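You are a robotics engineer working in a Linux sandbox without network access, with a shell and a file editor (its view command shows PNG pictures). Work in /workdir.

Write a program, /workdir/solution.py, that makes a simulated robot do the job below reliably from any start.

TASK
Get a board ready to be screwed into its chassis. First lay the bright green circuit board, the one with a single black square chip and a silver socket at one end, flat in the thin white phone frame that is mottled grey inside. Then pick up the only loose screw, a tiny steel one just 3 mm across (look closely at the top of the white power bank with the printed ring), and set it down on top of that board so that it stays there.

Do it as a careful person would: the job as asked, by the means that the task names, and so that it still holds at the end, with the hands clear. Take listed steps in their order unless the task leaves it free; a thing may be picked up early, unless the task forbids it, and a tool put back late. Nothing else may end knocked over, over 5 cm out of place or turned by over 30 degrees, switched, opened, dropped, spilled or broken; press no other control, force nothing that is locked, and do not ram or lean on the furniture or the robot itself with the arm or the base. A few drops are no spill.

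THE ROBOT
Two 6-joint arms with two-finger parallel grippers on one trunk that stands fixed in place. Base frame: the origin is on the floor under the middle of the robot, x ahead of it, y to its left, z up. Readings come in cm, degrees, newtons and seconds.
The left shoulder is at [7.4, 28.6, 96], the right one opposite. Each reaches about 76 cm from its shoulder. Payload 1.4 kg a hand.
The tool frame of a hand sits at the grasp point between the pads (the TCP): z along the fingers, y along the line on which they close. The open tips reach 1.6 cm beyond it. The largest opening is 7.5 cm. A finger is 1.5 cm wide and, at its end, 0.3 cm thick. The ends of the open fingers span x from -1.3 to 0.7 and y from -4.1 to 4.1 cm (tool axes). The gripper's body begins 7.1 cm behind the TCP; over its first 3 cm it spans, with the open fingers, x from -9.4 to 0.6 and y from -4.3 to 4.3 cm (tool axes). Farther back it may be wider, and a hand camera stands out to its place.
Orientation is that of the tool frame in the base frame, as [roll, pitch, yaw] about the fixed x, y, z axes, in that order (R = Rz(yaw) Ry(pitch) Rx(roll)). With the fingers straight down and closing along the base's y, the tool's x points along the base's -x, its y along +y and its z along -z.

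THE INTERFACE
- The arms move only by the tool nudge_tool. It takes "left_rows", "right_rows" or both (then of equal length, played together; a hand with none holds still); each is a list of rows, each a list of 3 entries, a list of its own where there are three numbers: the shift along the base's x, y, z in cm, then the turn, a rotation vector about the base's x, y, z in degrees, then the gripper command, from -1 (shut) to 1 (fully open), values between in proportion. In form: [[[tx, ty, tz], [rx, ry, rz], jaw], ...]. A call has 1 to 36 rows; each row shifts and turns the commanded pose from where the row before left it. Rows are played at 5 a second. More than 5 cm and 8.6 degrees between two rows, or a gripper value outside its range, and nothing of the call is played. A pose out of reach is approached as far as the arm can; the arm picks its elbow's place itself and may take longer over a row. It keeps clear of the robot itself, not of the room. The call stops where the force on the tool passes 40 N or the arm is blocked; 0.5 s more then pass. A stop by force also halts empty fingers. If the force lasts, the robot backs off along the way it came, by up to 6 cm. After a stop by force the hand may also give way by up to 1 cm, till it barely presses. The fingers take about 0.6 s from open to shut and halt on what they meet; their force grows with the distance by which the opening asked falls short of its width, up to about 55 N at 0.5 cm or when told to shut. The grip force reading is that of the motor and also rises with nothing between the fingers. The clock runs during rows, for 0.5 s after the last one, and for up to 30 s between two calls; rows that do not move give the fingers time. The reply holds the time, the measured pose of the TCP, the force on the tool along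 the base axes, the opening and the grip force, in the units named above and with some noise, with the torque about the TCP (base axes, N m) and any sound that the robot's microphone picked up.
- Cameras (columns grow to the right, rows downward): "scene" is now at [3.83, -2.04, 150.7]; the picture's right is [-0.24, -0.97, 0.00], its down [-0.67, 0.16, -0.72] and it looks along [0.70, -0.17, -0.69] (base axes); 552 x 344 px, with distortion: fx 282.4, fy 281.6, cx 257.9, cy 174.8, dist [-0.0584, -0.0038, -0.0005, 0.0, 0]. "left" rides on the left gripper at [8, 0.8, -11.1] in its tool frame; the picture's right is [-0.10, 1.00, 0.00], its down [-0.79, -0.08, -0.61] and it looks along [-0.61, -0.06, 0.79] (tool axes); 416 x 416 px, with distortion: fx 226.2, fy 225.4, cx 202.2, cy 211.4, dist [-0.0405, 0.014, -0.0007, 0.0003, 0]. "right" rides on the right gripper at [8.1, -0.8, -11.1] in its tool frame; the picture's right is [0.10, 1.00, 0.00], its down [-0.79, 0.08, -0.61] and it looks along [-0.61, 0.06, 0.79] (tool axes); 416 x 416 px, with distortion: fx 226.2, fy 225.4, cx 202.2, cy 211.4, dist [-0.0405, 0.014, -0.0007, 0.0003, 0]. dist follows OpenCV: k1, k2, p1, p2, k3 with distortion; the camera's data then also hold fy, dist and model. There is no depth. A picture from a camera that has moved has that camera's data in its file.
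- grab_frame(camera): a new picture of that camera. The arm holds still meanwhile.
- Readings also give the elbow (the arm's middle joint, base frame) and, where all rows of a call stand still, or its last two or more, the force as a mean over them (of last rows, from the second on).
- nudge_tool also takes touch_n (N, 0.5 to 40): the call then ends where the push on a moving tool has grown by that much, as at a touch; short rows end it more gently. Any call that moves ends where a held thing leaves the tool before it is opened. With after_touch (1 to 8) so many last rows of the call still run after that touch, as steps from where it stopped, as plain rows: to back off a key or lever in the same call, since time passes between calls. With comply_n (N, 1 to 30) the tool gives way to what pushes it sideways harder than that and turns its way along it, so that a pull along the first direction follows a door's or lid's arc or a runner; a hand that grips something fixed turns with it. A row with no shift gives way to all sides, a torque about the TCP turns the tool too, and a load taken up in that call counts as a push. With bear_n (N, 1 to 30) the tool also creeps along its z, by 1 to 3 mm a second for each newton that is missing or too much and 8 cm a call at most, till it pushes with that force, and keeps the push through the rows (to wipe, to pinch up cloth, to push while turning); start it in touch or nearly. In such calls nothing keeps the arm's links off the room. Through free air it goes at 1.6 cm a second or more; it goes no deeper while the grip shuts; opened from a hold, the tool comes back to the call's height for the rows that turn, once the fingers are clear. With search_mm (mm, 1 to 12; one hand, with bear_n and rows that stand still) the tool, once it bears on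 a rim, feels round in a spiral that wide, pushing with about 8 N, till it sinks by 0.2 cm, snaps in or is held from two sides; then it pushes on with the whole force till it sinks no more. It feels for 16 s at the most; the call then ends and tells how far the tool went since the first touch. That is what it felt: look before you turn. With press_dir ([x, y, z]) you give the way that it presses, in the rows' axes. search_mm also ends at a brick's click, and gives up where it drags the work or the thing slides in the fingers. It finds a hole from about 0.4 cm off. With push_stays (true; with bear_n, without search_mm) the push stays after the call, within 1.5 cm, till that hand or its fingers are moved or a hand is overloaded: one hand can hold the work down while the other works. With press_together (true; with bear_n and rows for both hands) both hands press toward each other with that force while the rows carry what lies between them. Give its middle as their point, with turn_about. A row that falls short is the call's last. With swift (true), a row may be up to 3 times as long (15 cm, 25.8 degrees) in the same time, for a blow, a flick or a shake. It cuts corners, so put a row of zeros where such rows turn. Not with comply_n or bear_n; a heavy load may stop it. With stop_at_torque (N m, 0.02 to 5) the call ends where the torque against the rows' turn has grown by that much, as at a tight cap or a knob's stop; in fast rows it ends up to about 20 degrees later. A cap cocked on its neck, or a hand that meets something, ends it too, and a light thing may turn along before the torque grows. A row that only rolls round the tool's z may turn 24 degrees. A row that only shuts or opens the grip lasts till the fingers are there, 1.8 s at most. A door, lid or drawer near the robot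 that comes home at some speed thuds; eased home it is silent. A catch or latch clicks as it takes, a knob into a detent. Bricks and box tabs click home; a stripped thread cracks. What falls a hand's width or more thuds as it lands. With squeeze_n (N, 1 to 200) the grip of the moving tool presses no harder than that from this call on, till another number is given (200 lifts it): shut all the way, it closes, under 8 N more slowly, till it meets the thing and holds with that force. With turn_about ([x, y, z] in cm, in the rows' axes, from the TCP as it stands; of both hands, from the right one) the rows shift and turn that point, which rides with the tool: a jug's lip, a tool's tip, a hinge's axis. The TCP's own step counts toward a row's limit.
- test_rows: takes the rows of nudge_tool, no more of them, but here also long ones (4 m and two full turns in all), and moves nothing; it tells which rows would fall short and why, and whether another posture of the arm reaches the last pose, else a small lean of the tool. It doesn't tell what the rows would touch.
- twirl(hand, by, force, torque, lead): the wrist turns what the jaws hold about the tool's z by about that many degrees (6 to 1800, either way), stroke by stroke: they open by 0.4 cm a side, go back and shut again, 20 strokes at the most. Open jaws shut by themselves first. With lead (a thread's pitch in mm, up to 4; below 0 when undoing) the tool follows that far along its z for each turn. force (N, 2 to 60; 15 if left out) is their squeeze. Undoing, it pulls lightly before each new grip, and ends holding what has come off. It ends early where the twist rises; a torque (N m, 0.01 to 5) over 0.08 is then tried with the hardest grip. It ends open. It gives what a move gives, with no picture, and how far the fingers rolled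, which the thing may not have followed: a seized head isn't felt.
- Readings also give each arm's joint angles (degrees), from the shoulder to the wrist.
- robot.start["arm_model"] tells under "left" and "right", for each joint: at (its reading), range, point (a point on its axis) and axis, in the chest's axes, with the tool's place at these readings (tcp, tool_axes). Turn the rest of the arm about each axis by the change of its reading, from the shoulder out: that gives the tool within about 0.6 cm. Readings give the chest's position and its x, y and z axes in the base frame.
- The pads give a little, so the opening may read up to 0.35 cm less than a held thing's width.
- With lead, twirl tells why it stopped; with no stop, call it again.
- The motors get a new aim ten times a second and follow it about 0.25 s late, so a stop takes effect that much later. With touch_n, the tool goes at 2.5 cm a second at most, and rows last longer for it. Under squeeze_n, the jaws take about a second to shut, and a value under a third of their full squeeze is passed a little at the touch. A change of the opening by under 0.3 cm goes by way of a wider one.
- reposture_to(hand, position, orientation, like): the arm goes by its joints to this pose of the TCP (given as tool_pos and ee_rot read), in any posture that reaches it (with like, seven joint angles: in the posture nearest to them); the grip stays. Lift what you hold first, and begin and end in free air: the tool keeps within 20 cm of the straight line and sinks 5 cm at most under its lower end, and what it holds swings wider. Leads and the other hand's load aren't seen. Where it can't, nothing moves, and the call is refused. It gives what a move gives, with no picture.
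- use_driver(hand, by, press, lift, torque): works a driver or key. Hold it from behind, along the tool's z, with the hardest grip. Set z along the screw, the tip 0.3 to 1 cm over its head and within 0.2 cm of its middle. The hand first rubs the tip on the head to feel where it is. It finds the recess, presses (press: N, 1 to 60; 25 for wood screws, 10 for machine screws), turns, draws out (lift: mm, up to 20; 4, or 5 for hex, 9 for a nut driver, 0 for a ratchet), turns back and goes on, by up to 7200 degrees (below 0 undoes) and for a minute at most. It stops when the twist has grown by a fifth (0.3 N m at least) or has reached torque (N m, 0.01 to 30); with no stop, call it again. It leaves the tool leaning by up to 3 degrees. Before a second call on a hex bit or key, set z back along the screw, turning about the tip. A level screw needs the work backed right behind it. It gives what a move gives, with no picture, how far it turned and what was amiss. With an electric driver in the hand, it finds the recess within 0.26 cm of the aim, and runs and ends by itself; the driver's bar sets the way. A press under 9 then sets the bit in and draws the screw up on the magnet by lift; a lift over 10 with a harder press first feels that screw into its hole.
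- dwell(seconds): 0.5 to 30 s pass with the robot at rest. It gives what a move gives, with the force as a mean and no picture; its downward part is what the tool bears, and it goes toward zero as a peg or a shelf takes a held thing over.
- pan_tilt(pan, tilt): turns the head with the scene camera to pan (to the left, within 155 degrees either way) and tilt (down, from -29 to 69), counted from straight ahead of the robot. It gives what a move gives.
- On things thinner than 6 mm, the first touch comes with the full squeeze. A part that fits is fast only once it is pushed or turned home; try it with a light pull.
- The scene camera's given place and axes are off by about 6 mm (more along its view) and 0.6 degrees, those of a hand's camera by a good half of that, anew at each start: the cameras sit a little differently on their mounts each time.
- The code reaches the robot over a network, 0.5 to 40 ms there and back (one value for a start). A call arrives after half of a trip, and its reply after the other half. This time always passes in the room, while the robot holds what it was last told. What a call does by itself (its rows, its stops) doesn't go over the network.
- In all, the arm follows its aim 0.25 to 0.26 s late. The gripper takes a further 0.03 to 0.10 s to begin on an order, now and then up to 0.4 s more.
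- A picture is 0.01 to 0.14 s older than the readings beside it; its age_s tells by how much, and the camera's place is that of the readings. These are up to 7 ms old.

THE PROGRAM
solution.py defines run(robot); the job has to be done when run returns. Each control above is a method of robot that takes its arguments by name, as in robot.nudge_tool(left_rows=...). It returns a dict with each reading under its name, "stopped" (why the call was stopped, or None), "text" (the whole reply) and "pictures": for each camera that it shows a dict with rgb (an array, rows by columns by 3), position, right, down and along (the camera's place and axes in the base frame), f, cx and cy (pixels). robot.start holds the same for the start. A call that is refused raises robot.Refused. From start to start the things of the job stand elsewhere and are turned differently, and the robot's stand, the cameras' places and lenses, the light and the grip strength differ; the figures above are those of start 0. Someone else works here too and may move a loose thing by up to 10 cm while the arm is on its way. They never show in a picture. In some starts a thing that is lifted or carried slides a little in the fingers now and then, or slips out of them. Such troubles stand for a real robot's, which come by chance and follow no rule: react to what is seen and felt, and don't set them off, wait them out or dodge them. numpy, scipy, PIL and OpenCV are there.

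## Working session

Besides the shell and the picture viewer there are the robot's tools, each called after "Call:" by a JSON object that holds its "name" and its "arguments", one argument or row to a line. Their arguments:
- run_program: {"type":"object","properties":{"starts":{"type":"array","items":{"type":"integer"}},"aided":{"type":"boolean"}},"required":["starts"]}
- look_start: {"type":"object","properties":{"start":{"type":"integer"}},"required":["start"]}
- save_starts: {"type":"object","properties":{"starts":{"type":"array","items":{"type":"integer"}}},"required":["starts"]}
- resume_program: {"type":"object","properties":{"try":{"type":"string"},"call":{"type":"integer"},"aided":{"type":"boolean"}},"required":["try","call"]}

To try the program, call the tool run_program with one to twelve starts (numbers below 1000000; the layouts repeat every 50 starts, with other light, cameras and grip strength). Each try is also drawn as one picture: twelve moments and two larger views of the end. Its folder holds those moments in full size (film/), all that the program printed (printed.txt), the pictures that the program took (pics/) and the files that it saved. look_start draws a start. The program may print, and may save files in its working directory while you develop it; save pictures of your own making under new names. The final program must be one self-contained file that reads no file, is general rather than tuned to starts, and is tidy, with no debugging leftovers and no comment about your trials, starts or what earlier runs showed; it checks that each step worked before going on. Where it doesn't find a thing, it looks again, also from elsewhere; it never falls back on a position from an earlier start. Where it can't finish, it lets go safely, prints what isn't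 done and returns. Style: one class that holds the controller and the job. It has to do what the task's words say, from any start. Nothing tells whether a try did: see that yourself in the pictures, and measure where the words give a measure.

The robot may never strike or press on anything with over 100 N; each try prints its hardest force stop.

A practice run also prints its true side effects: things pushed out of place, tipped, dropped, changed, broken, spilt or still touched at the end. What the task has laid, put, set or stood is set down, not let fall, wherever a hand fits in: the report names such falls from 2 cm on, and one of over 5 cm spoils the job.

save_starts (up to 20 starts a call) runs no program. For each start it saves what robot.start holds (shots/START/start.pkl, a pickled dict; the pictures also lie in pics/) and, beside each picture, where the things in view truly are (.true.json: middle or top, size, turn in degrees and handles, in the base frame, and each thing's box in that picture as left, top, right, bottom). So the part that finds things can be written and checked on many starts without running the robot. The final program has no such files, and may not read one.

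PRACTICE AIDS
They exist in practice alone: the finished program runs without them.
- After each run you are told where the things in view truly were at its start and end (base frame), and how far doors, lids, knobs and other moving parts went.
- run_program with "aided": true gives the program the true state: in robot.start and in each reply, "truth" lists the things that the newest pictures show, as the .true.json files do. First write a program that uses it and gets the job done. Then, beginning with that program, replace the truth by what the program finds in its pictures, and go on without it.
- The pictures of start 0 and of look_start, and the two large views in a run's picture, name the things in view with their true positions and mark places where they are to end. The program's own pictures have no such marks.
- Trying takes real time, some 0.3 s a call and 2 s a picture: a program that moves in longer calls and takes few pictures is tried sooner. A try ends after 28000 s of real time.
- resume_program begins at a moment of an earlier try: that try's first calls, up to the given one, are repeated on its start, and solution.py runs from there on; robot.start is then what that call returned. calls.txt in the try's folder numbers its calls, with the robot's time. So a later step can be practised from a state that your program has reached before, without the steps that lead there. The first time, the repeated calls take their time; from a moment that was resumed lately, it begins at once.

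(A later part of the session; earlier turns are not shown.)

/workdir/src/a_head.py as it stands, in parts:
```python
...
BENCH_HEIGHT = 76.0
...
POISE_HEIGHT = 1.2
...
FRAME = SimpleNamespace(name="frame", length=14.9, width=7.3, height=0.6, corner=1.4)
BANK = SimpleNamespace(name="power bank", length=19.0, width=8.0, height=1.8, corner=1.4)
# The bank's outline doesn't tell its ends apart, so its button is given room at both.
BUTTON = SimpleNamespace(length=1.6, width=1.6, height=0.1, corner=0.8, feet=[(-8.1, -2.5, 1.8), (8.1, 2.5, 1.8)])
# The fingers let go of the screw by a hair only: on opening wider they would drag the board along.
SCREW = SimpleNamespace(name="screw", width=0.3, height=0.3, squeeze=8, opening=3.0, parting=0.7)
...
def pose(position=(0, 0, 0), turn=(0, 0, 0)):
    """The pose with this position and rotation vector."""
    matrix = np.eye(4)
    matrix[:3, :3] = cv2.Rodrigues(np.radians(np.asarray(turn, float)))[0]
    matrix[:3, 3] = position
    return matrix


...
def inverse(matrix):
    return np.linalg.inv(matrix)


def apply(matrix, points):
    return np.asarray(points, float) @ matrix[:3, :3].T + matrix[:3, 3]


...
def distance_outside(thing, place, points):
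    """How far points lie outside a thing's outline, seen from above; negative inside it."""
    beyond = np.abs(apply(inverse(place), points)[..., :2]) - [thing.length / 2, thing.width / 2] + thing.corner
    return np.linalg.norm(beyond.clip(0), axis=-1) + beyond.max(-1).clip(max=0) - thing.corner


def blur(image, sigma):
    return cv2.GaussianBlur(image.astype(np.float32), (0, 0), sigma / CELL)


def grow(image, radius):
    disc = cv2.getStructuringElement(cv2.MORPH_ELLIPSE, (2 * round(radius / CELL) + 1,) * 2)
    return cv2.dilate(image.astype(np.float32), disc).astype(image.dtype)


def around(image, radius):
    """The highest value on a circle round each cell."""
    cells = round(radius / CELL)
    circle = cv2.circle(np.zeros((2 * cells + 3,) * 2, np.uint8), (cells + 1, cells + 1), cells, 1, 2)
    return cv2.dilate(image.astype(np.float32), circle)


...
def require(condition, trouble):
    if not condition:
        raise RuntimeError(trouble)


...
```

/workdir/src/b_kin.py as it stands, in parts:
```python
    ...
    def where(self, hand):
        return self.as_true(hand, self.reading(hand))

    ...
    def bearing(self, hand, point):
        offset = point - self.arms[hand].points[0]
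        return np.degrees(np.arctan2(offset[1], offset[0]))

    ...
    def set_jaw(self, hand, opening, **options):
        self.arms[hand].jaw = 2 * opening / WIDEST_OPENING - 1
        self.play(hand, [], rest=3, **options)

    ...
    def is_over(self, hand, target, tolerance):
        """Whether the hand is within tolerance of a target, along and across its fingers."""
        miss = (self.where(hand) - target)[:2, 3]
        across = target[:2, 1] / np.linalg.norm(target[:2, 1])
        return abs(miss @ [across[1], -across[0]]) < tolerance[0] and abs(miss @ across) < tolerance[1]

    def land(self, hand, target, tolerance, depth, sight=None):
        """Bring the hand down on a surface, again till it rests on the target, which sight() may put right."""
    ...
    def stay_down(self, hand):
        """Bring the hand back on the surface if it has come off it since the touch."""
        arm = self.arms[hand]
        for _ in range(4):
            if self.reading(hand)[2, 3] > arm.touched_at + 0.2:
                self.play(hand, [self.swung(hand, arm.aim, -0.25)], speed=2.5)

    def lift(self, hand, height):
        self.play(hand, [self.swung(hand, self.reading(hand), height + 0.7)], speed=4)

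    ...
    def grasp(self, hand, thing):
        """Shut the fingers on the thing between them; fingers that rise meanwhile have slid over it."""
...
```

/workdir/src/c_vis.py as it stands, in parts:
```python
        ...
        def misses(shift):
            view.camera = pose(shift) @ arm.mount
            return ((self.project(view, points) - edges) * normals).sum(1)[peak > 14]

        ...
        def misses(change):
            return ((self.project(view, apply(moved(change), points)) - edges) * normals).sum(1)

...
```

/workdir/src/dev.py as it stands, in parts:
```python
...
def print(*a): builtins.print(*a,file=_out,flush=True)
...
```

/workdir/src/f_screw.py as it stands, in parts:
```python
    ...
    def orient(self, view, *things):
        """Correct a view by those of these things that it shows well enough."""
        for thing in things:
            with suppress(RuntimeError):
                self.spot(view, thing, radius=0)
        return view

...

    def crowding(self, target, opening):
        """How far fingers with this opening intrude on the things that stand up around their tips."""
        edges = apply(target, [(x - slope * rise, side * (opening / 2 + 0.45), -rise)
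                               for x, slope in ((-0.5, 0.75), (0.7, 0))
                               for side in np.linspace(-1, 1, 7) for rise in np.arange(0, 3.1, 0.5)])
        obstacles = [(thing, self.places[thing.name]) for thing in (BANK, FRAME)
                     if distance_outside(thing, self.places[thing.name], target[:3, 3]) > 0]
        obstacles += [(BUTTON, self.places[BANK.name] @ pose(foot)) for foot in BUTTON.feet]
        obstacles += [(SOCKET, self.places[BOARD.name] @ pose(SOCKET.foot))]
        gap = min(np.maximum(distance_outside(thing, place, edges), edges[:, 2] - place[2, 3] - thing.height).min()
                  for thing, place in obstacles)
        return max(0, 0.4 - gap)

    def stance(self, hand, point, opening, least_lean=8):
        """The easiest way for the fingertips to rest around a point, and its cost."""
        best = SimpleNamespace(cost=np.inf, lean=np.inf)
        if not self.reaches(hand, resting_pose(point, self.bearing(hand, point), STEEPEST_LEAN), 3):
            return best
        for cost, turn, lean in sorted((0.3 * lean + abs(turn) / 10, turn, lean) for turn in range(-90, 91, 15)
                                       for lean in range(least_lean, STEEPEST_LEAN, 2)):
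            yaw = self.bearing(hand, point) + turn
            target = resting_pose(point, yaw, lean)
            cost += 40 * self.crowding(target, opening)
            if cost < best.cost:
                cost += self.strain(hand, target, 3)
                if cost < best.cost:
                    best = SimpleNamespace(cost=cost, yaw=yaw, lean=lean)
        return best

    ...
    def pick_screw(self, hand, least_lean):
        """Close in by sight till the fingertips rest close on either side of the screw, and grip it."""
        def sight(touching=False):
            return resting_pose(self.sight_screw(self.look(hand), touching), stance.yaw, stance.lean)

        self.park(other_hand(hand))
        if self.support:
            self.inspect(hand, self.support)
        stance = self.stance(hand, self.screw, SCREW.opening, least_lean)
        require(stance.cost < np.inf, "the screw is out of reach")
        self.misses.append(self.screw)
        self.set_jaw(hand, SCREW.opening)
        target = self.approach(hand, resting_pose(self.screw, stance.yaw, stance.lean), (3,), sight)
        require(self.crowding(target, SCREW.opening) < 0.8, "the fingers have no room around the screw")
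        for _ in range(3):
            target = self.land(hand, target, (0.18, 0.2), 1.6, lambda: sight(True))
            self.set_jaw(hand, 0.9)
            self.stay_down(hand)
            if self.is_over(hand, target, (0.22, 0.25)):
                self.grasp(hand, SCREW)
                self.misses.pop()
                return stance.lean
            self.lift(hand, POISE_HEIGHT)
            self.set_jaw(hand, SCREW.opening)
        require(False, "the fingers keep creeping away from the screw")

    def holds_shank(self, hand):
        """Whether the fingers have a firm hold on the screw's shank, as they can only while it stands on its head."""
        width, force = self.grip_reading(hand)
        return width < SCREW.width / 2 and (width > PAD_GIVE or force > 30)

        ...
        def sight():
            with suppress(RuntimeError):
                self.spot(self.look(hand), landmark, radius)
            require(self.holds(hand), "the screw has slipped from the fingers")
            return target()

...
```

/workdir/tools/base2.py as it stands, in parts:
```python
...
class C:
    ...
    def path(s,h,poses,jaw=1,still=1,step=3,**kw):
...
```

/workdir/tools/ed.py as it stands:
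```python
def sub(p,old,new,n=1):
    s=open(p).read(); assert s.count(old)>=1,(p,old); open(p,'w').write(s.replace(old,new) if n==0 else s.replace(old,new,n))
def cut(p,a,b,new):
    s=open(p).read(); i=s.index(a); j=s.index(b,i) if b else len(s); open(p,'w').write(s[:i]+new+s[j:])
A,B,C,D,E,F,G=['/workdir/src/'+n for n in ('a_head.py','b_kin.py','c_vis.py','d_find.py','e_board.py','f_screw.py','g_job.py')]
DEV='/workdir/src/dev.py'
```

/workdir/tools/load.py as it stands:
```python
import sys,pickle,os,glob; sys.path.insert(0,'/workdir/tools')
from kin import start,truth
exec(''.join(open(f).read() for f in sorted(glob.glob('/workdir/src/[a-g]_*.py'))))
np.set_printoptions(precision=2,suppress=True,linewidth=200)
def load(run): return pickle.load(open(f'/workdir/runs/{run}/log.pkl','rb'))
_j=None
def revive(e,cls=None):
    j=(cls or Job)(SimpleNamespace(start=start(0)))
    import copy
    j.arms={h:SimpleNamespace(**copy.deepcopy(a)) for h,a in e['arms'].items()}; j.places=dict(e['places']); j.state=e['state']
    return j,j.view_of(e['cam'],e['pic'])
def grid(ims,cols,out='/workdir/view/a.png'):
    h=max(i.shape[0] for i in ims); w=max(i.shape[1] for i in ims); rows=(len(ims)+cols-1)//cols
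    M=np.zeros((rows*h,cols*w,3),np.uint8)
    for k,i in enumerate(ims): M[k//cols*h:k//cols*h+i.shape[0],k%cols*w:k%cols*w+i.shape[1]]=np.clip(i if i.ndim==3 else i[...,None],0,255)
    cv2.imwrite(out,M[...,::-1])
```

```bash
cd /workdir && grep -h "PICKED" runs/04[5-9]*/out.txt | awk '{for(i=1;i<=NF;i++) if($i=="op") print $(i+1), $(i+2)}' | sort -n -k1 -k2 | awk '{printf "%s/%.0f ", $1,$2}'; echo; for d in runs/049*; do grep -h "jaw 0.0" $d/out.txt | head -2 | awk '{for(i=1;i<=NF;i++) if($i=="op") print $(i+1), $(i+2)}' | tr '\n' ';'; done; echo;  d=runs/049_start77; grep -n -E "FOUND|Trouble|PICKED" $d/out.txt | tail -24 | cut -c1-170; cat $d/printed.txt | tail -12 | cut -c1-400
```

```text
0.0/0 0.0/24 0.0/25 0.0/27 0.0/33 0.0/35 0.0/36 0.0/38 0.0/38 0.0/39 0.0/43 0.0/45 0.0/46 0.0/48 0.0/49 0.0/50 0.0/50 0.0/50 0.0/50 0.0/51 0.0/51 0.0/51 0.0/52 0.0/52 0.0/52 0.0/53 0.0/54 0.0/54 0.0/54 0.0/54 0.0/54 0.0/55 0.0/55 0.0/56 0.0/56 0.0/56 0.0/56 0.0/56 0.0/56 0.0/56 0.0/56 0.0/57 0.0/57 0.0/58 0.0/58 0.0/58 0.0/58 0.0/58 0.0/59 0.0/60 0.0/60 0.0/60 0.03/28 0.05/11 0.06/4 0.06/8 0.06/8 0.07/5 0.07/5 0.07/6 0.07/7 0.07/7 0.07/8 0.08/2 0.08/4 0.08/4 0.08/5 0.08/5 0.08/5 0.08/5 0.08/5 0.08/5 0.08/6 0.08/6 0.08/6 0.08/9 0.08/9 0.09/3 0.09/3 0.09/4 0.09/4 0.09/4 0.09/4 0.09/4 0.09/4 0.09/4 0.09/5 0.09/5 0.09/5 0.1/3 0.1/3 0.1/3 0.1/4 0.1/4 0.1/5 0.1/5 0.11/3 0.21/11 0.21/11 0.21/11 0.22/7 0.22/9 0.22/10 0.22/10 0.22/10 0.22/18 0.22/18 0.22/19 0.23/9 0.23/9 0.23/20 0.23/20 0.23/22 0.24/6 0.24/7 0.24/7 0.24/8 0.24/8 0.24/10 0.24/10 0.24/10 0.24/11 0.25/6 0.25/7 0.25/8 0.25/8 0.25/8 0.25/8 0.25/9 0.25/9 0.25/9 0.25/9 0.25/10 0.25/10 0.25/10 0.25/10 0.25/10 0.25/11 0.25/11 0.25/11 0.25/11 0.25/12 0.25/20 0.26/3 0.26/5 0.26/9 0.26/9 0.26/10 0.26/10 0.26/10 0.26/10 0.26/10 0.26/11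 0.27/6 0.27/8 0.28/6 
0.0 0.0;0.0 11.0;0.0 0.1;0.02 0.0;0.0 0.1;0.0 11.4;0.0 0.2;0.0 0.0;0.0 0.0;0.03 0.1;0.0 0.1;0.0 9.1;0.0 0.0;0.0 10.5;0.0 0.1;0.0 10.0;
176:FOUND [46.34 -0.98 76.  ] None
210:    PICKED lean 14 r true [46.36 -1.1  76.39] lag [0.1  0.22 0.57] [ 0.4 -0.4  0. ] F [-5.34, -3.71, 1.41] op 0.25 7.7  318.4
217:FOUND [46.34 -1.02 76.  ] None
249:    PICKED lean 6 r true [46.17 -1.02 76.3 ] lag [0.13 0.38 0.47] [ 0.6 -0.3  0. ] F [5.28, 3.89, 1.97] op 0.25 8.8  365.6
263:FOUND [41.85 -2.25 76.  ] None
322:Trouble: the fingers keep creeping away from the screw.
333:FOUND [41.85 -2.15 76.  ] None
398:Trouble: the fingers keep creeping away from the screw.
409:FOUND [37.07 -0.23 76.  ] None
473:Trouble: the fingers keep creeping away from the screw.
486:FOUND [37.11  0.02 76.  ] None
508:    PICKED lean 14 r true [37.16  0.43 76.44] lag [0.36 0.9  0.5 ] [ 0.5 -0.1  0.3] F [-2.35, -3.03, 5.45] op 0.0 32.6  920.4
583:FOUND [50.65 14.41 77.8 ] power bank
593:Trouble: the screw is no longer where it was.
665:Trouble: the screw is nowhere to be seen.
739:Trouble: the screw is nowhere to be seen.
812:Trouble: the screw is nowhere to be seen.
886:FOUND [48.94  0.96 77.8 ] power bank
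900:Trouble: the screw is no longer where it was.
974:Trouble: the screw is nowhere to be seen.
1052:Trouble: the screw is nowhere to be seen.
1128:FOUND [48.99  0.9  77.8 ] power bank
1206:    PICKED lean 28 r true [50.01  4.1  78.39] lag [0.47 0.9  0.63] [ 0.4 -1.4 -0. ] F [-3.03, -3.53, 2.68] op 0.0 38.5  2170.1
1281:Trouble: the screw is nowhere to be seen.
```

```bash
cd /workdir && cat > /tmp/weak.py <<'E'
import glob,re
for d in sorted(glob.glob('runs/0[34]*')):
    try: L=open(d+'/out.txt').read().splitlines()
    except: continue
    for i,l in enumerate(L):
        if 'jaw 0.0' in l and ' op ' in l:
            z=float(re.findall(r'-?\d+\.\d*',l.split('true')[1])[2])
            if z>80: continue
            w,f=map(float,l.split(' op ')[1].split()[:2])
            if w<0.04 and 12<f<47:
                nxt=[x for x in L[i+1:i+25] if 'look#' in x or 'Trouble' in x or 'TEXT' in x][:2]
                ops=[x.split(' op ')[1].split()[:2] for x in L[i+1:i+25] if ' op ' in x][:3]
                print(d[5:],w,f,'z%.1f'%z,ops,[re.sub(r'board\[.*?\]/\S+|look#|t=\d+','',x.strip())[:70] for x in nxt][:1])
E
python3 /tmp/weak.py | tail -50
```

```text
040_start24 0.0 42.7 z76.3 [['0.0', '42.1'], ['0.59', '0.2'], ['7.48', '0.0']] ['26 right  ']
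040_start24 0.0 42.1 z76.3 [['0.59', '0.2'], ['7.48', '0.0'], ['3.03', '0.0']] ['26 right  ']
040_start25 0.0 40.5 z78.1 [['0.0', '40.7'], ['0.6', '0.0'], ['3.0', '0.1']] ['7 left  ']
040_start25 0.0 40.7 z78.1 [['0.6', '0.0'], ['3.0', '0.1'], ['3.0', '0.0']] ['7 left  ']
040_start25 0.0 40.4 z78.6 [['0.0', '41.0'], ['0.6', '0.0'], ['3.0', '0.0']] ['14 left  ']
040_start25 0.0 41.0 z78.6 [['0.6', '0.0'], ['3.0', '0.0'], ['3.0', '0.0']] ['14 left  ']
040_start25 0.0 32.1 z78.5 [['0.0', '31.4'], ['0.6', '0.1']] ["TEXT ['heard: thud, thud, thud']"]
040_start25 0.0 31.4 z78.5 [['0.6', '0.1']] ['22 left  ']
040_start28 0.0 42.3 z78.4 [['0.0', '41.8'], ['0.6', '0.1'], ['3.0', '0.1']] ['14 left  ']
040_start28 0.0 41.8 z78.4 [['0.6', '0.1'], ['3.0', '0.1'], ['3.0', '0.0']] ['14 left  ']
040_start28 0.0 14.0 z75.0 [['0.0', '14.5'], ['0.6', '0.0'], ['7.45', '0.1']] []
040_start28 0.0 14.5 z75.0 [['0.6', '0.0'], ['7.45', '0.1']] []
040_start5 0.0 43.8 z78.2 [['0.0', '43.2'], ['0.61', '0.0'], ['2.99', '0.1']] ['10 left  ']
040_start5 0.0 43.2 z78.2 [['0.61', '0.0'], ['2.99', '0.1'], ['2.99', '0.0']] ['10 left  ']
041_start19 0.0 43.0 z78.7 [['0.0', '43.3'], ['0.0', '43.0'], ['0.0', '43.0']] ['10 left  ']
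041_start19 0.0 32.3 z75.0 [['0.0', '32.6'], ['0.0', '32.4'], ['0.0', '32.4']] ['39 left  ']
041_start19 0.0 40.8 z74.6 [['0.0', '40.8'], ['0.0', '40.6'], ['0.0', '40.6']] ['48 left  ']
041_start24 0.0 42.6 z78.9 [['0.0', '42.6'], ['0.0', '42.3'], ['0.0', '42.3']] ['13 left  ']
041_start24 0.03 12.6 z76.4 [['0.59', '0.0'], ['2.99', '0.1'], ['2.99', '0.1']] ["TEXT ['stopped in row 3 (left hand): the held thing left the tool; the"]
041_start29 0.0 43.7 z78.4 [['0.0', '43.7'], ['0.0', '43.9'], ['0.0', '43.9']] ['13 left   screw[52.9, 12.0, 77.9]/-90.0/0']
041_start29 0.0 35.0 z78.3 [['0.0', '34.5'], ['0.0', '35.2'], ['0.0', '35.2']] ['22 left  ']
041_start29 0.0 43.5 z76.9 [['0.0', '43.7'], ['0.0', '43.2'], ['0.0', '43.2']] ['28 left  ']
041_start29 0.0 43.9 z76.5 [['0.0', '43.6'], ['0.0', '43.8'], ['0.0', '43.8']] ['41 left  ']
041_start5 0.0 43.4 z78.3 [['0.0', '43.0'], ['0.0', '43.6'], ['0.0', '43.6']] ['6 left  ']
042_start102 0.0 21.2 z78.2 [['0.0', '21.4'], ['0.0', '21.8'], ['0.0', '21.8']] ['24 left  ']
042_start12 0.0 33.3 z78.3 [['0.0', '33.4'], ['0.0', '33.2'], ['0.0', '32.9']] ['15 left  ']
042_start12 0.0 40.5 z78.1 [['0.0', '42.2'], ['0.0', '41.8'], ['0.0', '41.9']] ['24 left  ']
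042_start6 0.0 39.8 z78.3 [['0.0', '39.5'], ['0.0', '39.8'], ['0.0', '39.9']] ['15 left  ']
043_start200 0.0 14.5 z78.7 [['0.59', '0.1'], ['7.49', '0.1'], ['3.04', '0.1']] ['Trouble: the fingers missed the screw.']
043_start208 0.0 18.7 z78.2 [['0.0', '18.4'], ['0.0', '19.0'], ['0.0', '18.9']] ['53 left   screw[42.6, -9.7, 76.9]/17.0/116']
043_start219 0.0 27.8 z76.5 [['0.0', '27.5'], ['0.0', '26.8'], ['0.0', '27.4']] ['29 right  ']
044_start11 0.01 39.9 z76.9 [['0.61', '0.0'], ['3.01', '0.2'], ['3.01', '0.0']] ['66 left   screw[35.0, -1.4, 76.1]/-111.0/0']
044_start16 0.0 39.2 z78.4 [['0.6', '0.0'], ['3.0', '0.0'], ['3.0', '0.0']] ['7 left   screw[43.0, 16.8, 77.9]/-76.0/0']
044_start17 0.0 31.2 z76.5 [['0.61', '0.1'], ['3.0', '0.0'], ['3.0', '0.0']] ['42 left   screw[35.0, -0.1, 76.1]/118.0/115']
044_start17 0.0 34.1 z76.2 [['0.0', '34.6'], ['0.0', '34.5'], ['0.0', '34.3']] ['59 left  ']
046_start18 0.0 37.8 z76.3 [['0.0', '37.8'], ['0.61', '0.1'], ['3.01', '0.1']] ['15 right   screw[42.9, -5.2, 79.1]/-106.0/8']
046_start18 0.0 24.1 z76.2 [['0.0', '23.9'], ['0.0', '23.4'], ['0.0', '24.4']] ["TEXT ['heard: thud, thud, thud, thud']"]
046_start19 0.0 26.4 z75.9 [['0.0', '27.2'], ['0.6', '0.1'], ['3.0', '0.1']] ['65 right   screw[39.8, -41.5, 76.1]/3.0/0']
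046_start3 0.0 46.6 z76.5 [['0.0', '46.3'], ['0.59', '0.1'], ['2.99', '0.0']] ['72 left  ']
047_start53 0.0 44.7 z76.3 [['0.0', '45.3'], ['0.0', '45.2'], ['0.0', '45.1']] ['81 left  ']
047_start58 0.0 38.2 z78.3 [['0.0', '38.6'], ['0.0', '38.9'], ['0.0', '37.8']] ['36 left  ']
047_start59 0.0 35.2 z75.0 [['0.0', '35.4'], ['0.0', '34.4'], ['0.0', '35.7']] ['78 right  ']
047_start61 0.0 46.3 z78.2 [['0.6', '0.1'], ['3.0', '0.1'], ['3.0', '0.2']] ['14 left  ']
047_start66 0.0 25.7 z78.1 [['0.0', '25.0'], ['0.0', '25.3'], ['0.0', '25.1']] ['6 left  ']
047_start68 0.0 41.5 z78.3 [['0.6', '0.0'], ['3.0', '0.1'], ['3.0', '0.2']] ['28 left   screw[48.8, 12.2, 77.9]/-94.0/0']
047_start69 0.0 43.0 z78.2 [['0.0', '43.2'], ['0.0', '42.9'], ['0.0', '42.7']] ['7 left  ']
049_start77 0.03 28.0 z78.2 [['0.03', '28.0'], ['0.62', '0.1'], ['7.5', '0.0']] ['17 right  ']
049_start77 0.0 32.6 z76.4 [['0.0', '32.6'], ['0.0', '31.9'], ['0.0', '33.0']] ["TEXT ['heard: thud, thud']"]
049_start77 0.0 38.5 z78.4 [['0.0', '38.5'], ['0.0', '38.3'], ['0.0', '38.3']] ['296 right  ']
049_start80 0.0 35.6 z76.1 [['0.0', '35.6'], ['0.0', '35.4'], ['0.0', '35.5']] ['34 right  ']
```

```bash
cd /workdir && sed -n '1128,1210p' runs/049_start77/out.txt | cut -c1-190 | grep -v -E "trace|poised" | tail -48; cat /tmp/k5.py
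```

```text
    down r true [49.1   3.55 78.45] lag [0.29 0.58 0.63] [-0.  -0.8 -0.1] F [-5.6, -5.3, 3.6] op 2.94 0.1  2051.4
  look#290 right t=2051 board[52.8, -11.8, 76.9]/170.0/0
    spot power bank [48.14 11.8  76.  ] 91.7 err [-3.48  0.99  0.   -0.25] q [37.2 50.1 77.  22.5 88.1  0.3]
    specks bank 3.5@[45.   3.9] 3.4@[49.6  3.6] 3.1@[45.8  4. ]
    sighted miss [-0.07  0.25 -0.35]
    TEXT ['heard: click, click']
    down r true [49.3   3.12 78.37] lag [0.28 0.59 0.65] [ 0.2 -0.7  0.1] F [-5.1, -4.8, 3.1] op 2.94 0.1  2073.0
  look#291 right t=2073 board[52.8, -11.8, 76.9]/170.0/0
    spot power bank [48.24 11.88 76.  ] 92.0 err [-3.36  0.99  0.   -0.22] q [36.7 50.4 76.1 23.7 88.1  0. ]
    specks bank 3.0@[49.7  3.7] 2.4@[45.4  9.2] 2.2@[46.7  9.3]
    sighted miss [ 0.18 -0.18 -0.46]
    TEXT ['heard: click']
    down r true [49.6   3.8  78.45] lag [0.3  0.65 0.63] [ 0.1 -0.8  0. ] F [-6.0, -5.3, 4.4] op 2.94 0.1  2094.3
  look#292 right t=2094 board[52.8, -11.8, 76.9]/170.0/0
    spot power bank [48.26 11.91 76.  ] 92.2 err [-3.44  0.94  0.   -0.24] q [37.2 51.2 74.9 23.3 88.2  0.2]
    specks bank 2.6@[48.   9.4] 2.0@[46.6  9.3] 1.8@[47.5 16.1]
    sighted miss [-0.32  0.16 -0.22]
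    landed miss [0.04 0.24 0.35] [-0.5 -0.1 -0.1] r true [49.6   3.8  78.43] lag [0.3  0.65 0.63] [ 0.1 -0.8  0. ] F [-6.0, -5.3, 4.4] op 2.94 0.1  2094.3
    jaw 0.9 r true [49.63  4.   78.47] lag [0.33 0.85 0.68] [ 0.1 -1.   0.1] F [-2.22, -2.35, 3.07] op 0.78 0.0  2097.0
    jaw 3.0 r true [49.88  4.78 79.2 ] lag [-0.24  0.41 -1.17] [-0.9  0.4  0.1] F [-1.32, -1.27, -0.6] op 2.98 0.1  2099.9
    TEXT ['heard: click']
    down r true [49.58  3.68 78.44] lag [0.31 0.56 0.67] [ 0.1 -0.7  0.1] F [-8.7, -7.1, 4.7] op 2.98 0.1  2119.6
  look#293 right t=2120 board[52.8, -11.8, 76.9]/170.0/0
    spot power bank [48.44 11.98 76.  ] 92.8 err [-3.41  0.97  0.   -0.19] q [37.2 51.5 74.1 24.4 88.5  0.3]
    specks bank 2.9@[50.   3.8] 2.6@[49.5 13.6] 2.2@[49.7 15.6]
    sighted miss [-0.08  0.17 -0.42]
    landed miss [-0.21  0.06  0.41] [-1.   0.3 -0.3] r true [49.58  3.68 78.49] lag [0.31 0.56 0.67] [ 0.1 -0.7  0.1] F [-8.7, -7.1, 4.7] op 2.98 0.1  2119.6
    jaw 0.9 r true [49.7   4.07 78.51] lag [0.42 0.95 0.69] [ 0.6 -1.1  0.1] F [-2.73, -2.61, 3.23] op 0.84 1.0  2122.1
    jaw 3.0 r true [50.16  5.01 79.54] lag [-0.03  0.57 -0.87] [-0.6  0.1  0. ] F [-0.97, -1.5, -0.4] op 3.04 0.2  2125.0
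    TEXT ['heard: click']
    TEXT ['heard: click']
    down r true [50.    3.9  78.49] lag [0.25 0.54 0.63] [ 0.  -0.6 -0. ] F [-2.6, -2.6, 3.7] op 3.01 0.0  2144.7
  look#294 right t=2145 board[52.8, -11.8, 76.9]/170.0/0
    spot power bank [48.5  11.96 76.  ] 93.1 err [-3.46  1.    0.   -0.27] q [37.1 51.9 73.6 23.7 88.5  0.4]
    specks bank 4.8@[45.6  4. ] 4.2@[49.6  4.7] 3.9@[50.1  3.6]
    sighted miss [-0.37  0.16 -0.18]
    TEXT ['heard: click']
    down r true [49.89  3.75 78.42] lag [0.36 0.55 0.65] [ 0.  -0.8 -0. ] F [0.2, -0.1, 3.8] op 3.04 0.1  2166.3
  look#295 right t=2166 board[52.8, -11.8, 76.9]/170.0/0
    spot power bank [48.58 12.01 76.  ] 93.3 err [-3.4   0.95  0.   -0.28] q [36.9 51.9 73.3 24.5 88.1 -0.1]
    specks bank 2.6@[46.9 13.5] 2.3@[45.6  9.4] 2.0@[48.2  9.5]
    sighted miss [-0.08  0.13 -0.33]
    landed miss [-0.15  0.06  0.33] [-0.7  0.1  0. ] r true [49.89  3.75 78.41] lag [0.36 0.55 0.65] [ 0.  -0.8 -0. ] F [0.2, -0.1, 3.8] op 3.04 0.1  2166.3
    jaw 0.9 r true [50.06  3.99 78.41] lag [0.52 0.8  0.65] [ 0.2 -1.3 -0.1] F [-2.68, -2.97, 3.51] op 0.9 0.1  2168.8
    jaw 0.0 r true [50.01  4.1  78.39] lag [0.47 0.9  0.63] [ 0.4 -1.4 -0. ] F [-3.03, -3.53, 2.68] op 0.0 38.5  2170.1
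    PICKED lean 28 r true [50.01  4.1  78.39] lag [0.47 0.9  0.63] [ 0.4 -1.4 -0. ] F [-3.03, -3.53, 2.68] op 0.0 38.5  2170.1
  look#296 right t=2175 board[52.8, -11.8, 76.9]/170.0/0
    spot frame [ 53.01 -11.71  76.  ] 170.2 err [-2.24  2.4   0.   -0.6 ] q [24.5 43.  90.7 17.6 89.1  0.7]
import sys; sys.path.insert(0,'/workdir/tools')
from load import *
ims=[]
for a in sys.argv[1:]:
    run,k=a.split('#'); e=load(run)[int(k)]; im=e['pic']['rgb'].astype(np.float32); im=np.ascontiguousarray(255*(im/im.max())**.8)
    t=e['truth'].get('tiny loose screw'); j,v=revive(e)
    if e['screw'] is not None: cv2.circle(im,tuple(j.project(v,e['screw'][None])[0].round().astype(int).tolist()),12,(255,255,0),1)
    cv2.putText(im,a,(2,12),0,.45,(255,255,0),1); ims.append(im)
grid(ims,3)
```

```bash
cd /workdir && cat > /tmp/creep.py <<'E'
import glob,re,numpy as np
def vec(s): return np.array([float(x) for x in s.split('[')[1].split(']')[0].split()])
R=[];first=[];n=[]
for d in sorted(glob.glob('runs/04[6-9]*')):
    try: L=open(d+'/out.txt').read().splitlines()
    except: continue
    for i,l in enumerate(L):
        if 'jaw 0.9' in l and 'landed miss' in L[i-1]:
            h=l.split()[2]; sh=np.array([7.4,28.6 if h=='l' else -28.6])
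            a=vec(L[i-1].split('true')[1]); b=vec(l.split('true')[1]); u=(a[:2]-sh); r=np.linalg.norm(u); u/=r
            c=(b-a)[:2]; c2=[np.nan]*2
            for x in L[i+1:i+3]:
                if 'jaw 0.0' in x: e=(vec(x.split('true')[1])-b)[:2]; c2=[e@u,e@[-u[1],u[0]]]
            R.append([h=='l',a[2]>77.3,r,c@u,c@[-u[1],u[0]],*c2])
R=np.array(R); print(len(R))
np.set_printoptions(precision=2,suppress=True)
for lo,hi in((25,38),(38,44),(44,50),(50,70)):
  for bank in (0,1):
    m=(R[:,2]>=lo)&(R[:,2]<hi)&(R[:,1]==bank)
    if m.sum(): print(lo,hi,'bank' if bank else 'wood',m.sum(),'out',np.percentile(R[m,3],[5,25,50,75,95]),'side',np.percentile(R[m,4],[5,50,95]),'shut',np.nanpercentile(R[m,5],[5,50,95]))
E
python3 /tmp/creep.py; grep -E "sighted miss|jaw 0.9|Trouble|PICKED" runs/049_start81/out.txt | sed -n '20,60p' | cut -c1-100
```

```text
222
25 38 wood 57 out [-0.03 -0.01  0.02  0.08  0.25] side [-0.4   0.01  0.29] shut [-0.02  0.01  0.1 ]
25 38 bank 9 out [-0.03  0.01  0.04  0.11  0.13] side [0.05 0.07 0.22] shut [-0.03  0.    0.03]
38 44 wood 66 out [-0.01  0.02  0.14  0.39  0.56] side [-0.14  0.06  0.45] shut [-0.01  0.01  0.18]
38 44 bank 35 out [-0.02  0.01  0.03  0.09  0.23] side [-0.15  0.03  0.13] shut [-0.02  0.01  0.12]
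44 50 wood 27 out [-0.08 -0.01  0.    0.04  0.15] side [-0.06  0.03  0.14] shut [-0.09  0.01  0.11]
44 50 bank 25 out [-0.04 -0.01  0.03  0.07  0.12] side [-0.04  0.07  0.15] shut [-0.12  0.01  0.1 ]
50 70 bank 3 out [0.16 0.21 0.28 0.31 0.33] side [0.09 0.14 0.23] shut [0.03 0.03 0.03]
    PICKED lean 8 r true [38.46 -2.42 76.34] lag [0.11 0.2  0.49] [ 0.2 -0.3  0. ] F [-2.25, -2.2, 1
    sighted miss [-2.49  0.26 -0.99]
    sighted miss [ 1.64 -0.21 -0.45]
    sighted miss [ 0.28  0.03 -0.02]
    sighted miss [-0.04  0.06  0.16]
    jaw 0.9 r true [41.01 -1.31 75.98] lag [0.28 0.35 0.49] [ 0.2 -0.3  0.1] F [-4.13, -3.58, 1.91] 
    PICKED lean 14 r true [41.03 -1.33 75.97] lag [0.3  0.33 0.48] [ 0.2 -0.3  0.1] F [-4.1, -3.16, 
    sighted miss [-2.68  0.26 -1.05]
    sighted miss [ 1.55  0.09 -0.54]
    sighted miss [ 0.14 -0.03 -0.08]
    jaw 0.9 r true [40.78 -1.51 76.2 ] lag [0.29 0.37 0.53] [ 0.4 -0.7  0.2] F [-2.87, -2.61, 2.19] 
    PICKED lean 14 r true [40.83 -1.5  76.21] lag [0.34 0.38 0.54] [ 0.4 -0.7  0.1] F [-2.25, -1.91,
    sighted miss [-2.7   0.15 -1.68]
    sighted miss [ 1.41  0.05 -0.42]
    sighted miss [ 0.28 -0.02 -0.29]
    sighted miss [ 0.17 -0.03 -0.27]
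    sighted miss [ 0.16 -0.03 -0.26]
    sighted miss [-0.13 -0.13 -0.3 ]
    jaw 0.9 r true [40.91 -1.32 76.32] lag [0.26 0.44 0.52] [ 0.3 -0.3  0. ] F [-2.04, -1.89, 2.49] 
    sighted miss [-0.32  0.18 -0.25]
    sighted miss [ 0.03  0.02 -0.26]
    jaw 0.9 r true [40.76 -1.42 76.33] lag [0.25 0.41 0.53] [ 0.3 -0.2 -0.1] F [-1.54, -1.55, 2.35] 
    PICKED lean 6 r true [40.8  -1.47 76.33] lag [0.29 0.36 0.53] [ 0.4 -0.1 -0.2] F [-4.17, -3.3, 2
    sighted miss [-1.14  0.1  -0.48]
    sighted miss [-0.2   0.08 -0.69]
    jaw 0.9 r true [36.99 -2.7  76.86] lag [0.38 0.53 0.47] [ 0.8 -0.6 -0.1] F [-1.89, -1.85, 2.98] 
    sighted miss [-0.62  0.06 -0.59]
    sighted miss [-0.22  0.14 -0.68]
    jaw 0.9 r true [36.95 -2.68 76.87] lag [0.39 0.57 0.49] [ 1.  -0.7 -0. ] F [-2.02, -1.53, 3.32] 
    sighted miss [-0.52  0.11 -0.62]
    sighted miss [-0.38  0.03 -0.65]
    sighted miss [-0.13 -0.08 -0.71]
    jaw 0.9 r true [36.91 -2.79 76.87] lag [0.31 0.63 0.48] [ 0.8 -0.8 -0.2] F [-2.23, -2.11, 3.56] 
Trouble: the fingers keep creeping away from the screw.
    sighted miss [-0.13  0.13  0.01]
    jaw 0.9 r true [36.65 -2.34 76.2 ] lag [0.27 0.5  0.49] [ 0.6 -0.7 -0.1] F [-2.58, -2.92, 3.42] 
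    sighted miss [ 0.04  0.12 -0.04]
    jaw 0.9 r true [36.6  -2.43 76.19] lag [0.36 0.56 0.51] [ 0.8 -0.9 -0. ] F [-1.25, -1.47, 3.8] o
    sighted miss [-0.06  0.03 -0.03]
    jaw 0.9 r true [36.6  -2.55 76.17] lag [0.28 0.43 0.5 ] [ 0.7 -0.9 -0. ] F [-3.23, -3.02, 3.73] 
Trouble: the fingers keep creeping away from the screw.
```

```bash
cd /workdir && cat tools/load.py /tmp/ws.py tools/evw.py | head -150
```

```text
import sys,pickle,os,glob; sys.path.insert(0,'/workdir/tools')
from kin import start,truth
exec(''.join(open(f).read() for f in sorted(glob.glob('/workdir/src/[a-g]_*.py'))))
np.set_printoptions(precision=2,suppress=True,linewidth=200)
def load(run): return pickle.load(open(f'/workdir/runs/{run}/log.pkl','rb'))
_j=None
def revive(e,cls=None):
    j=(cls or Job)(SimpleNamespace(start=start(0)))
    import copy
    j.arms={h:SimpleNamespace(**copy.deepcopy(a)) for h,a in e['arms'].items()}; j.places=dict(e['places']); j.state=e['state']
    return j,j.view_of(e['cam'],e['pic'])
def grid(ims,cols,out='/workdir/view/a.png'):
    h=max(i.shape[0] for i in ims); w=max(i.shape[1] for i in ims); rows=(len(ims)+cols-1)//cols
    M=np.zeros((rows*h,cols*w,3),np.uint8)
    for k,i in enumerate(ims): M[k//cols*h:k//cols*h+i.shape[0],k%cols*w:k%cols*w+i.shape[1]]=np.clip(i if i.ndim==3 else i[...,None],0,255)
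    cv2.imwrite(out,M[...,::-1])
import sys; sys.path.insert(0,'/workdir/tools')
from load import *
import re
def variants(self,view,centre,radius,fs):
        chart = self.chart(view, pose((*centre[:2], BENCH_HEIGHT + SCREW.height / 4)), 2 * radius, 2 * radius)
        clear, rays = ~grow(~chart.known, 0.5), view.camera[:3, 3] - chart.points
        for thing, share in itertools.product((BANK, FRAME), (0, 0.5, 1)):
            crossings = chart.points + rays * share * thing.height / rays[..., 2:]
            clear &= distance_outside(thing, self.places[thing.name], crossings) > 0.3
        require(clear.mean() > 0.1, "the bench is out of view")
        warm = blur(chart.red - chart.blue, 0.15)
        foreign = (np.abs(warm / np.median(warm[clear]) - 1) > 0.5) & clear
        plain = clear & (around(foreign, 0.75) == 0) & (blur(foreign, 1.0) < 0.1)
        plain &= np.abs(chart.points - centre)[..., :2].max(-1) < radius - 0.7
        out=[]
        for f in fs:
            pale=f(chart); out.append(50 * (pale - around(pale, 0.6)) * plain)
        return chart.points,out
FS=[lambda c:blur(c.blue,.08),lambda c:blur(c.blue-.5*c.red,.09),lambda c:blur(c.blue-.8*c.red,.1),lambda c:blur(c.blue-c.red,.11),lambda c:blur((c.blue+c.green)/2-.8*c.red,.1)]
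R=[]
for run in sys.argv[1:]:
  for d in sorted(glob.glob(f'/workdir/runs/{run}_*')):
    o=open(d+'/out.txt').read().splitlines(); L=load(d.split('/')[-1]); k=None; n=0
    for l in o:
        m=re.search(r'look#(\d+)',l)
        if m: k=int(m[1])
        if 'specks wood' in l:
            t=L[k]['truth'].get('tiny loose screw')
            if not t or t['centre'][2]>76.3: continue
            n+=1
            if t['tilt']==0 and n%5: continue
            j,v=revive(L[k]); j.support=None; j.orient(v,BANK,FRAME); c=np.array(t['centre'])
            try: P,S=variants(j,v,c,7.5,FS)
            except RuntimeError: continue
            near=np.linalg.norm((P-c)[...,:2],axis=-1)<1.5
            R.append([t['tilt'],np.linalg.norm(v.camera[:3,3]-c)]+[x for s in S for x in (s[near].max(),s[~near].max())])
R=np.array(R); np.save('/tmp/ws.npy',R)
for name,m in (('up',R[:,0]==0),('lying',R[:,0]>0)):
    print(name,m.sum())
    for i in range(len(FS)):
        a,b=R[m,2+2*i],R[m,3+2*i]; print('  ',i,'signal',np.percentile(a,[2,10,25,50]),'noise',np.percentile(b,[50,90,99]),'ratio',np.percentile(a/b,[2,10,25,50]))
import sys; sys.path.insert(0,'/workdir/tools')
from evb import *
def two(k):
    d=D[k]; v=prep(d); c=apply(v.camera,(0,-.45,1))-v.camera[:3,3]; c=v.camera[:3,3]+c*(76-v.camera[2,3])/c[2]
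    t=d['last'] and d['last']['centre']; s=d['screw'] if d['screw'] is not None else t
    on=s is not None and s[2]<76.5
    try: P,S=J.specks_on_bench(v,c,7.5)
    except RuntimeError: return None
    dist=np.linalg.norm((P-s)[...,:2],axis=-1) if on else S*0+99
    r=.5 if d['screw'] is not None and d['ok'] else 2.5
    G=S*(dist>r+.3); g=np.unravel_index(G.argmax(),G.shape)
    return k,S[dist<r].max() if (dist<.3).any() else None,G.max(),P[g][:2],P[g][:2]-d['places']['power bank'][:2,3]
if __name__=='__main__':
    K=[k for k,d in enumerate(D) if not d['ok'] or d['v'].pivot[2]>81 or (d['screw'] is not None and d['screw'][2]<77)]
    with Pool() as p: R=[r for r in p.map(two,K) if r]
    print(len(R),'ghost pct',np.percentile([r[2] for r in R],[50,75,90,95,98,100]))
    for r in R:
        if r[1] is not None: print('T',r[0],D[r[0]]['run'][1:],D[r[0]]['i'],'%.1f'%r[1],'op',D[r[0]]['op'],D[r[0]]['screw'] is not None,'h%.1f'%(D[r[0]]['v'].pivot[2]-76),end=' | ')
    print()
    for r in sorted(R,key=lambda r:-r[2])[:16]: print('G',r[0],D[r[0]]['run'],D[r[0]]['i'],'%.1f'%r[2],r[3],r[4])
```

```bash
cd /workdir && python3 - <<'E'
exec(open('tools/ed.py').read())
sub(A,"BUTTON = SimpleNamespace(length=1.6, width=1.6, height=0.1, corner=0.8,","BUTTON = SimpleNamespace(length=2.6, width=2.6, height=1.0, corner=1.3,")
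sub(F,'''    def crowding(self, target, opening):
        """How far fingers with this opening intrude on the things that stand up around their tips."""
        edges = apply(target, [(x - slope * rise, side * (opening / 2 + 0.45), -rise)
                               for x, slope in ((-0.5, 0.75), (0.7, 0))
                               for side in np.linspace(-1, 1, 7) for rise in np.arange(0, 3.1, 0.5)])
''','''    def crowding(self, hand, target, opening):
        """How far fingers with this opening intrude on the things around their tips as the shoulder swings them down."""
        edges = apply(target, [(x - slope * rise, side * (opening / 2 + 0.45), -rise)
                               for x, slope in ((-0.5, 0.75), (0.7, 0))
                               for side in np.linspace(-1, 1, 7) for rise in np.arange(0, 3.1, 0.5)])
        way_up = apply(pose(turn=(0, 0, self.bearing(hand, target[:3, 3]))), (0.5, 0, 1))
        edges = np.concatenate([edges + height * way_up for height in (0, 1.4)])
''')
sub(F,"40 * self.crowding(target, opening)","40 * self.crowding(hand, target, opening)")
cut(F,"        require(self.crowding(target, SCREW.opening)","    def holds_shank",'''        require(self.crowding(hand, target, SCREW.opening) < 0.81, "the fingers have no room around the screw")
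        creep = pose()
        for _ in range(4):
            short = inverse(creep)
            target = creep @ self.land(hand, short @ target, (0.18, 0.2), 1.6, lambda: short @ sight(True))
            landed = self.where(hand)
            self.set_jaw(hand, 0.9)
            self.stay_down(hand)
            if self.is_over(hand, target, (0.22, 0.25)):
                self.grasp(hand, SCREW)
                self.misses.pop()
                return stance.lean
            creep = pose((self.where(hand) - landed)[:3, 3] * [1, 1, 0])
            self.set_jaw(hand, SCREW.opening)
            self.lift(hand, POISE_HEIGHT)
        require(False, "the fingers keep creeping away from the screw")

''')
sub(F,"force > 30","force > 37")
E
grep -n "crowding" src/*.py
```

```text
src/f_screw.py:147:    def crowding(self, hand, target, opening):
src/f_screw.py:171:            cost += 40 * self.crowding(hand, target, opening)
src/f_screw.py:216:        require(self.crowding(hand, target, SCREW.opening) < 0.81, "the fingers have no room around the screw")
```

```bash
cd /workdir && sed -i 's/< 0.81, "the fingers/< 0.85, "the fingers/' src/f_screw.py && cat > /tmp/ws2.py <<'E'
import sys; sys.path.insert(0,'/workdir/tools')
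from load import *
import re
from multiprocessing import Pool
def variants(self,view,centre,radius):
        chart = self.chart(view, pose((*centre[:2], BENCH_HEIGHT + SCREW.height / 4)), 2 * radius, 2 * radius)
        rays = view.camera[:3, 3] - chart.points; gap=99
        for thing, share in itertools.product((BANK, FRAME), (0, 0.5, 1)):
            crossings = chart.points + rays * share * thing.height / rays[..., 2:]
            gap=np.minimum(gap,distance_outside(thing, self.places[thing.name], crossings))
        clear=~grow(~chart.known, 0.5)&(gap>.3)
        require(clear.mean() > 0.1, "the bench is out of view")
        warm = blur(chart.red - chart.blue, 0.15)
        foreign = (np.abs(warm / np.median(warm[clear]) - 1) > 0.5) & clear
        inner=np.abs(chart.points - centre)[..., :2].max(-1) < radius - 0.7
        plain = clear & (around(foreign, 0.75) == 0) & (blur(foreign, 1.0) < 0.1)&inner
        grey=blur(chart.blue-.8*chart.red,.1)
        out=[90*(grey-around(grey,.6))*plain]
        g=np.where(clear,grey,-9); out.append(90*(grey-around(g,.6)).clip(-1,.5)*plain*(around(g,.6)>-8))
        out.append(90*(grey-around(grey,.45))*plain)
        out.append(90*(grey-around(g,.45)).clip(-1,.5)*plain*(around(g,.45)>-8))
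        out.append(90*(grey-around(grey,.6))*clear*inner)
        return chart.points,out,gap
def one(d):
    R=[]
    o=open(d+'/out.txt').read().splitlines(); L=load(d.split('/')[-1]); k=None; n=0; last=None
    for l in o:
        m=re.search(r'look#(\d+)',l)
        if m:
            k=int(m[1]); t=L[k]['truth'].get('tiny loose screw')
        if 'specks wood' in l:
            if not t or t['centre'][2]>76.3: continue
            n+=1
            if t['tilt']==0 and n%4: continue
            j,v=revive(L[k]); j.support=None; j.orient(v,BANK,FRAME); c=np.array(t['centre'])
            try: P,S,gap=variants(j,v,c,7.5)
            except RuntimeError: continue
            near=np.linalg.norm((P-c)[...,:2],axis=-1)<1.5
            b=L[k]['truth'].get('power bank'); 
            R.append([int(d.split('start')[1]),k,t['tilt'],distance_outside(BANK,j.places['power bank'],c)]+[x for s in S for x in (s[near].max(),s[~near].max())])
    return R
if __name__=='__main__':
    ds=[d for run in sys.argv[1:] for d in sorted(glob.glob(f'/workdir/runs/{run}_*'))]
    with Pool() as p: R=np.array([r for x in p.map(one,ds) for r in x])
    np.save('/tmp/ws.npy',R)
    for name,m in (('up',R[:,2]==0),('lying far',(R[:,2]>0)&(R[:,3]>2.5)),('lying near',(R[:,2]>0)&(R[:,3]<=2.5))):
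        print(name,m.sum())
        for i in range(5):
            a,b=R[m,4+2*i],R[m,5+2*i]; print('  ',i,'signal',np.percentile(a,[2,10,25,50]),'noise',np.percentile(b,[50,90,99]))
    m=R[:,4]<6; print(np.round(R[m][:40],1))
E
time python3 /tmp/ws2.py 049 048
```

```text
up 8
   0 signal [11.98 12.49 14.19 18.06] noise [ 1.6   8.95 12.25]
   1 signal [11.98 12.49 14.19 18.06] noise [ 5.99 11.29 12.49]
   2 signal [12.68 13.17 14.41 17.55] noise [ 1.09  4.46 10.65]
   3 signal [12.68 13.17 14.41 17.55] noise [ 3.43  9.1  11.12]
   4 signal [11.98 12.49 14.19 18.06] noise [ 1.6   8.95 12.25]
lying far 59
   0 signal [0.   0.52 1.23 7.91] noise [ 1.35 13.35 16.32]
   1 signal [0.26 0.57 1.78 7.91] noise [ 3.85 15.47 16.32]
   2 signal [0.02 0.37 0.84 7.39] noise [ 1.15  9.88 13.12]
   3 signal [0.27 0.58 1.89 7.39] noise [ 2.69 11.13 13.12]
   4 signal [0.   0.52 1.23 7.91] noise [ 1.38 13.35 16.32]
lying near 29
   0 signal [-0.   -0.    0.    0.37] noise [1.32 3.46 7.41]
   1 signal [0.   0.   0.   0.68] noise [ 3.04  6.25 10.72]
   2 signal [-0.   0.   0.   0.2] noise [1.04 1.87 6.47]
   3 signal [0.   0.   0.   1.14] noise [2.06 5.22 8.  ]
   4 signal [-0.01 -0.    0.    0.37] noise [1.32 3.46 7.41]
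[[ 71.   79.  115.    5.9  -0.   -0.   -0.   -0.   -0.    0.   -0.    0.   -0.    5.2]
 [ 71.  105.  115.    1.9   0.6   0.7   0.6   3.    0.6   0.9   0.6   1.7   0.6   0.7]
 [ 71.  131.  115.    1.9   0.4   1.2   0.7   1.2   0.7   0.6   0.7   1.2   0.4   1.2]
 [ 71.  168.  115.    2.7   1.2   1.7   1.8   1.7   0.6   1.7   1.7   1.7   1.2   1.7]
 [ 71.  192.  115.    2.8   0.6   2.1   0.6   2.1   0.4   1.5   0.4   1.5   0.6   2.1]
 [ 71.  240.  115.    2.8   1.    1.7   1.    1.7   1.1   1.5   1.2   1.6   1.    1.7]
 [ 71.  277.  115.    3.    0.7   1.7   0.8   1.7   0.9   1.3   0.9   1.3   0.7   1.7]
 [ 71.  301.  115.    2.8   0.3   1.8   0.5   1.8   0.1   1.4   0.5   1.4   0.3   1.8]
 [ 71.  346.  115.    3.2  -0.    8.3   1.    8.3   0.4   5.5   2.3   5.5  -0.    8.3]
 [ 71.  402.  115.    3.6   3.4   1.3   3.9   5.9   2.1   1.    4.    5.2   3.4   1.3]
 [ 71.  423.  115.    1.9   0.1   1.2   0.1   3.1   0.6   0.8   0.6   3.9   0.1   1.2]
 [ 71.  450.  115.    3.7   0.5   1.3   0.5   5.7   0.3   1.1   1.    5.4   0.5   1.3]
 [ 72.   31.  116.   11.7  -0.    2.    0.3   2.   -0.    1.7   0.3   1.7  -0.    2. ]
 [ 72.   32.  116.   11.7   0.6   1.3   1.7   1.3   0.4   1.    1.3   1.    0.6   1.3]
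 [ 72.   48.  116.    9.6   0.5   2.    0.8   2.    0.6   1.9   0.6   1.9   0.5   2. ]
 [ 76.   31.  116.    2.3  -0.    0.9   0.    3.   -0.    0.6   0.    2.9  -0.    0.9]
 [ 76.   32.  116.    2.3  -0.    8.   -0.    8.    0.2   5.1   0.2   5.1  -0.    8. ]
 [ 76.   34.  116.    2.9   1.4   1.8   1.9   4.5   0.4   1.7   2.1   2.6   1.4   1.8]
 [ 76.   35.  116.    1.7   5.    1.1   7.4   1.4   1.    1.    7.9   1.3   5.    1.1]
 [ 76.   74.  116.    2.3  -0.    1.3   0.    3.1  -0.    0.8   0.    2.3  -0.    1.3]
 [ 76.   75.  116.    2.3   5.2   4.    5.2   4.    3.1   1.9   3.1   1.9   5.2   4. ]
 [ 76.   77.  116.    2.8   0.3   1.1   0.3   3.9   0.5   1.    0.5   2.5   0.3   1.1]
 [ 76.   78.  116.    2.2  -0.    1.1   0.    1.1  -0.    0.9   0.    0.9  -0.    1.1]
 [ 76.   84.  116.    1.9   5.7   5.8   5.7   5.8   6.9   7.    6.9   7.    5.7   5.8]
 [ 76.   98.  116.    2.3  -0.    1.4   0.    3.7   0.    1.2   0.    2.1  -0.    1.4]
 [ 76.   99.  116.    2.3   4.2   1.8   4.2   1.8   3.    1.4   3.    1.6   4.2   1.8]
 [ 76.  101.  116.    2.8   0.5   1.2   0.5   3.6   0.2   0.7   0.4   3.5   0.5   1.2]
 [ 76.  102.  116.    2.2  -0.    0.7  22.3   5.7  -0.    0.8  18.9   4.9  -0.    0.7]
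 [ 76.  121.  116.    2.3  -0.    1.3   0.    2.7   0.    0.9   0.    2.3  -0.    1.3]
 [ 76.  124.  116.    2.8   2.5   1.3   2.5   4.1   0.8   1.    2.9   3.1   2.5   1.3]
 [ 76.  125.  116.    2.2  -0.    0.9  -0.   11.8  -0.    1.2  -0.    8.4  -0.    0.9]
 [ 76.  143.  116.    2.3  -0.    1.1   0.    2.7  -0.    0.8   0.    1.6  -0.    1.1]
 [ 76.  144.  116.    2.3   3.5   2.6   3.5   2.6   2.3   1.3   2.3   2.1   3.5   2.6]
 [ 76.  165.  116.    2.4   0.4   1.6   0.4   2.   -0.    1.3   1.1   1.4   0.4   1.6]
 [ 76.  166.  116.    2.4   2.1   1.4   2.1   1.4   1.4   1.4   1.4   1.7   2.1   1.4]
 [ 76.  168.  116.    2.8   4.4   0.9   4.4   3.3   2.8   1.    4.2   1.9   4.4   0.9]
 [ 76.  169.  116.    2.2  -0.    0.5  19.    4.4  -0.    0.6  19.    4.7  -0.    0.5]
 [ 76.  187.  116.    2.3  -0.    1.6   0.    3.7   0.1   0.9   0.1   2.6  -0.    1.6]
 [ 76.  188.  116.    2.3   3.7   1.4   3.7   2.3   2.4   1.2   2.4   1.4   3.7   1.4]
 [ 76.  190.  116.    2.8   0.6   0.8   0.6   3.3   0.6   1.3   0.8   2.8   0.6   0.8]]
real	0m18.973s
user	0m34.020s
sys	0m1.464s
```

```bash
cd /workdir && cat > /tmp/crop.py <<'E'
import sys; sys.path.insert(0,'/workdir/tools')
from load import *
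ims=[]; cache={}
for a in sys.argv[1:]:
    run,k=a.split('#'); 
    if run not in cache: cache[run]=load('049_start'+run)
    e=cache[run][int(k)]; t=e['truth']['tiny loose screw']; j,v=revive(e); j.support=None; j.orient(v,BANK,FRAME)
    ch=j.chart(v,pose((*t['centre'][:2],76.08)),8,8); im=ch.rgb/np.percentile(ch.rgb[...,0],50)*130
    im=cv2.resize(im,None,fx=1.6,fy=1.6); cv2.putText(im,a+' '+e['cam'][0],(2,12),0,.45,(255,255,0),1); ims.append(im)
grid(ims,5)
E
python3 /tmp/crop.py 71#105 71#131 71#168 71#240 71#346 71#402 72#31 72#32 72#48 76#31 76#34 76#35 76#75 76#77 76#84
```

```text
/tmp/crop.py:8: RuntimeWarning: divide by zero encountered in divide
  ch=j.chart(v,pose((*t['centre'][:2],76.08)),8,8); im=ch.rgb/np.percentile(ch.rgb[...,0],50)*130
/tmp/crop.py:8: RuntimeWarning: invalid value encountered in divide
  ch=j.chart(v,pose((*t['centre'][:2],76.08)),8,8); im=ch.rgb/np.percentile(ch.rgb[...,0],50)*130
/workdir/tools/load.py:15: RuntimeWarning: invalid value encountered in cast
  for k,i in enumerate(ims): M[k//cols*h:k//cols*h+i.shape[0],k%cols*w:k%cols*w+i.shape[1]]=np.clip(i if i.ndim==3 else i[...,None],0,255)
```

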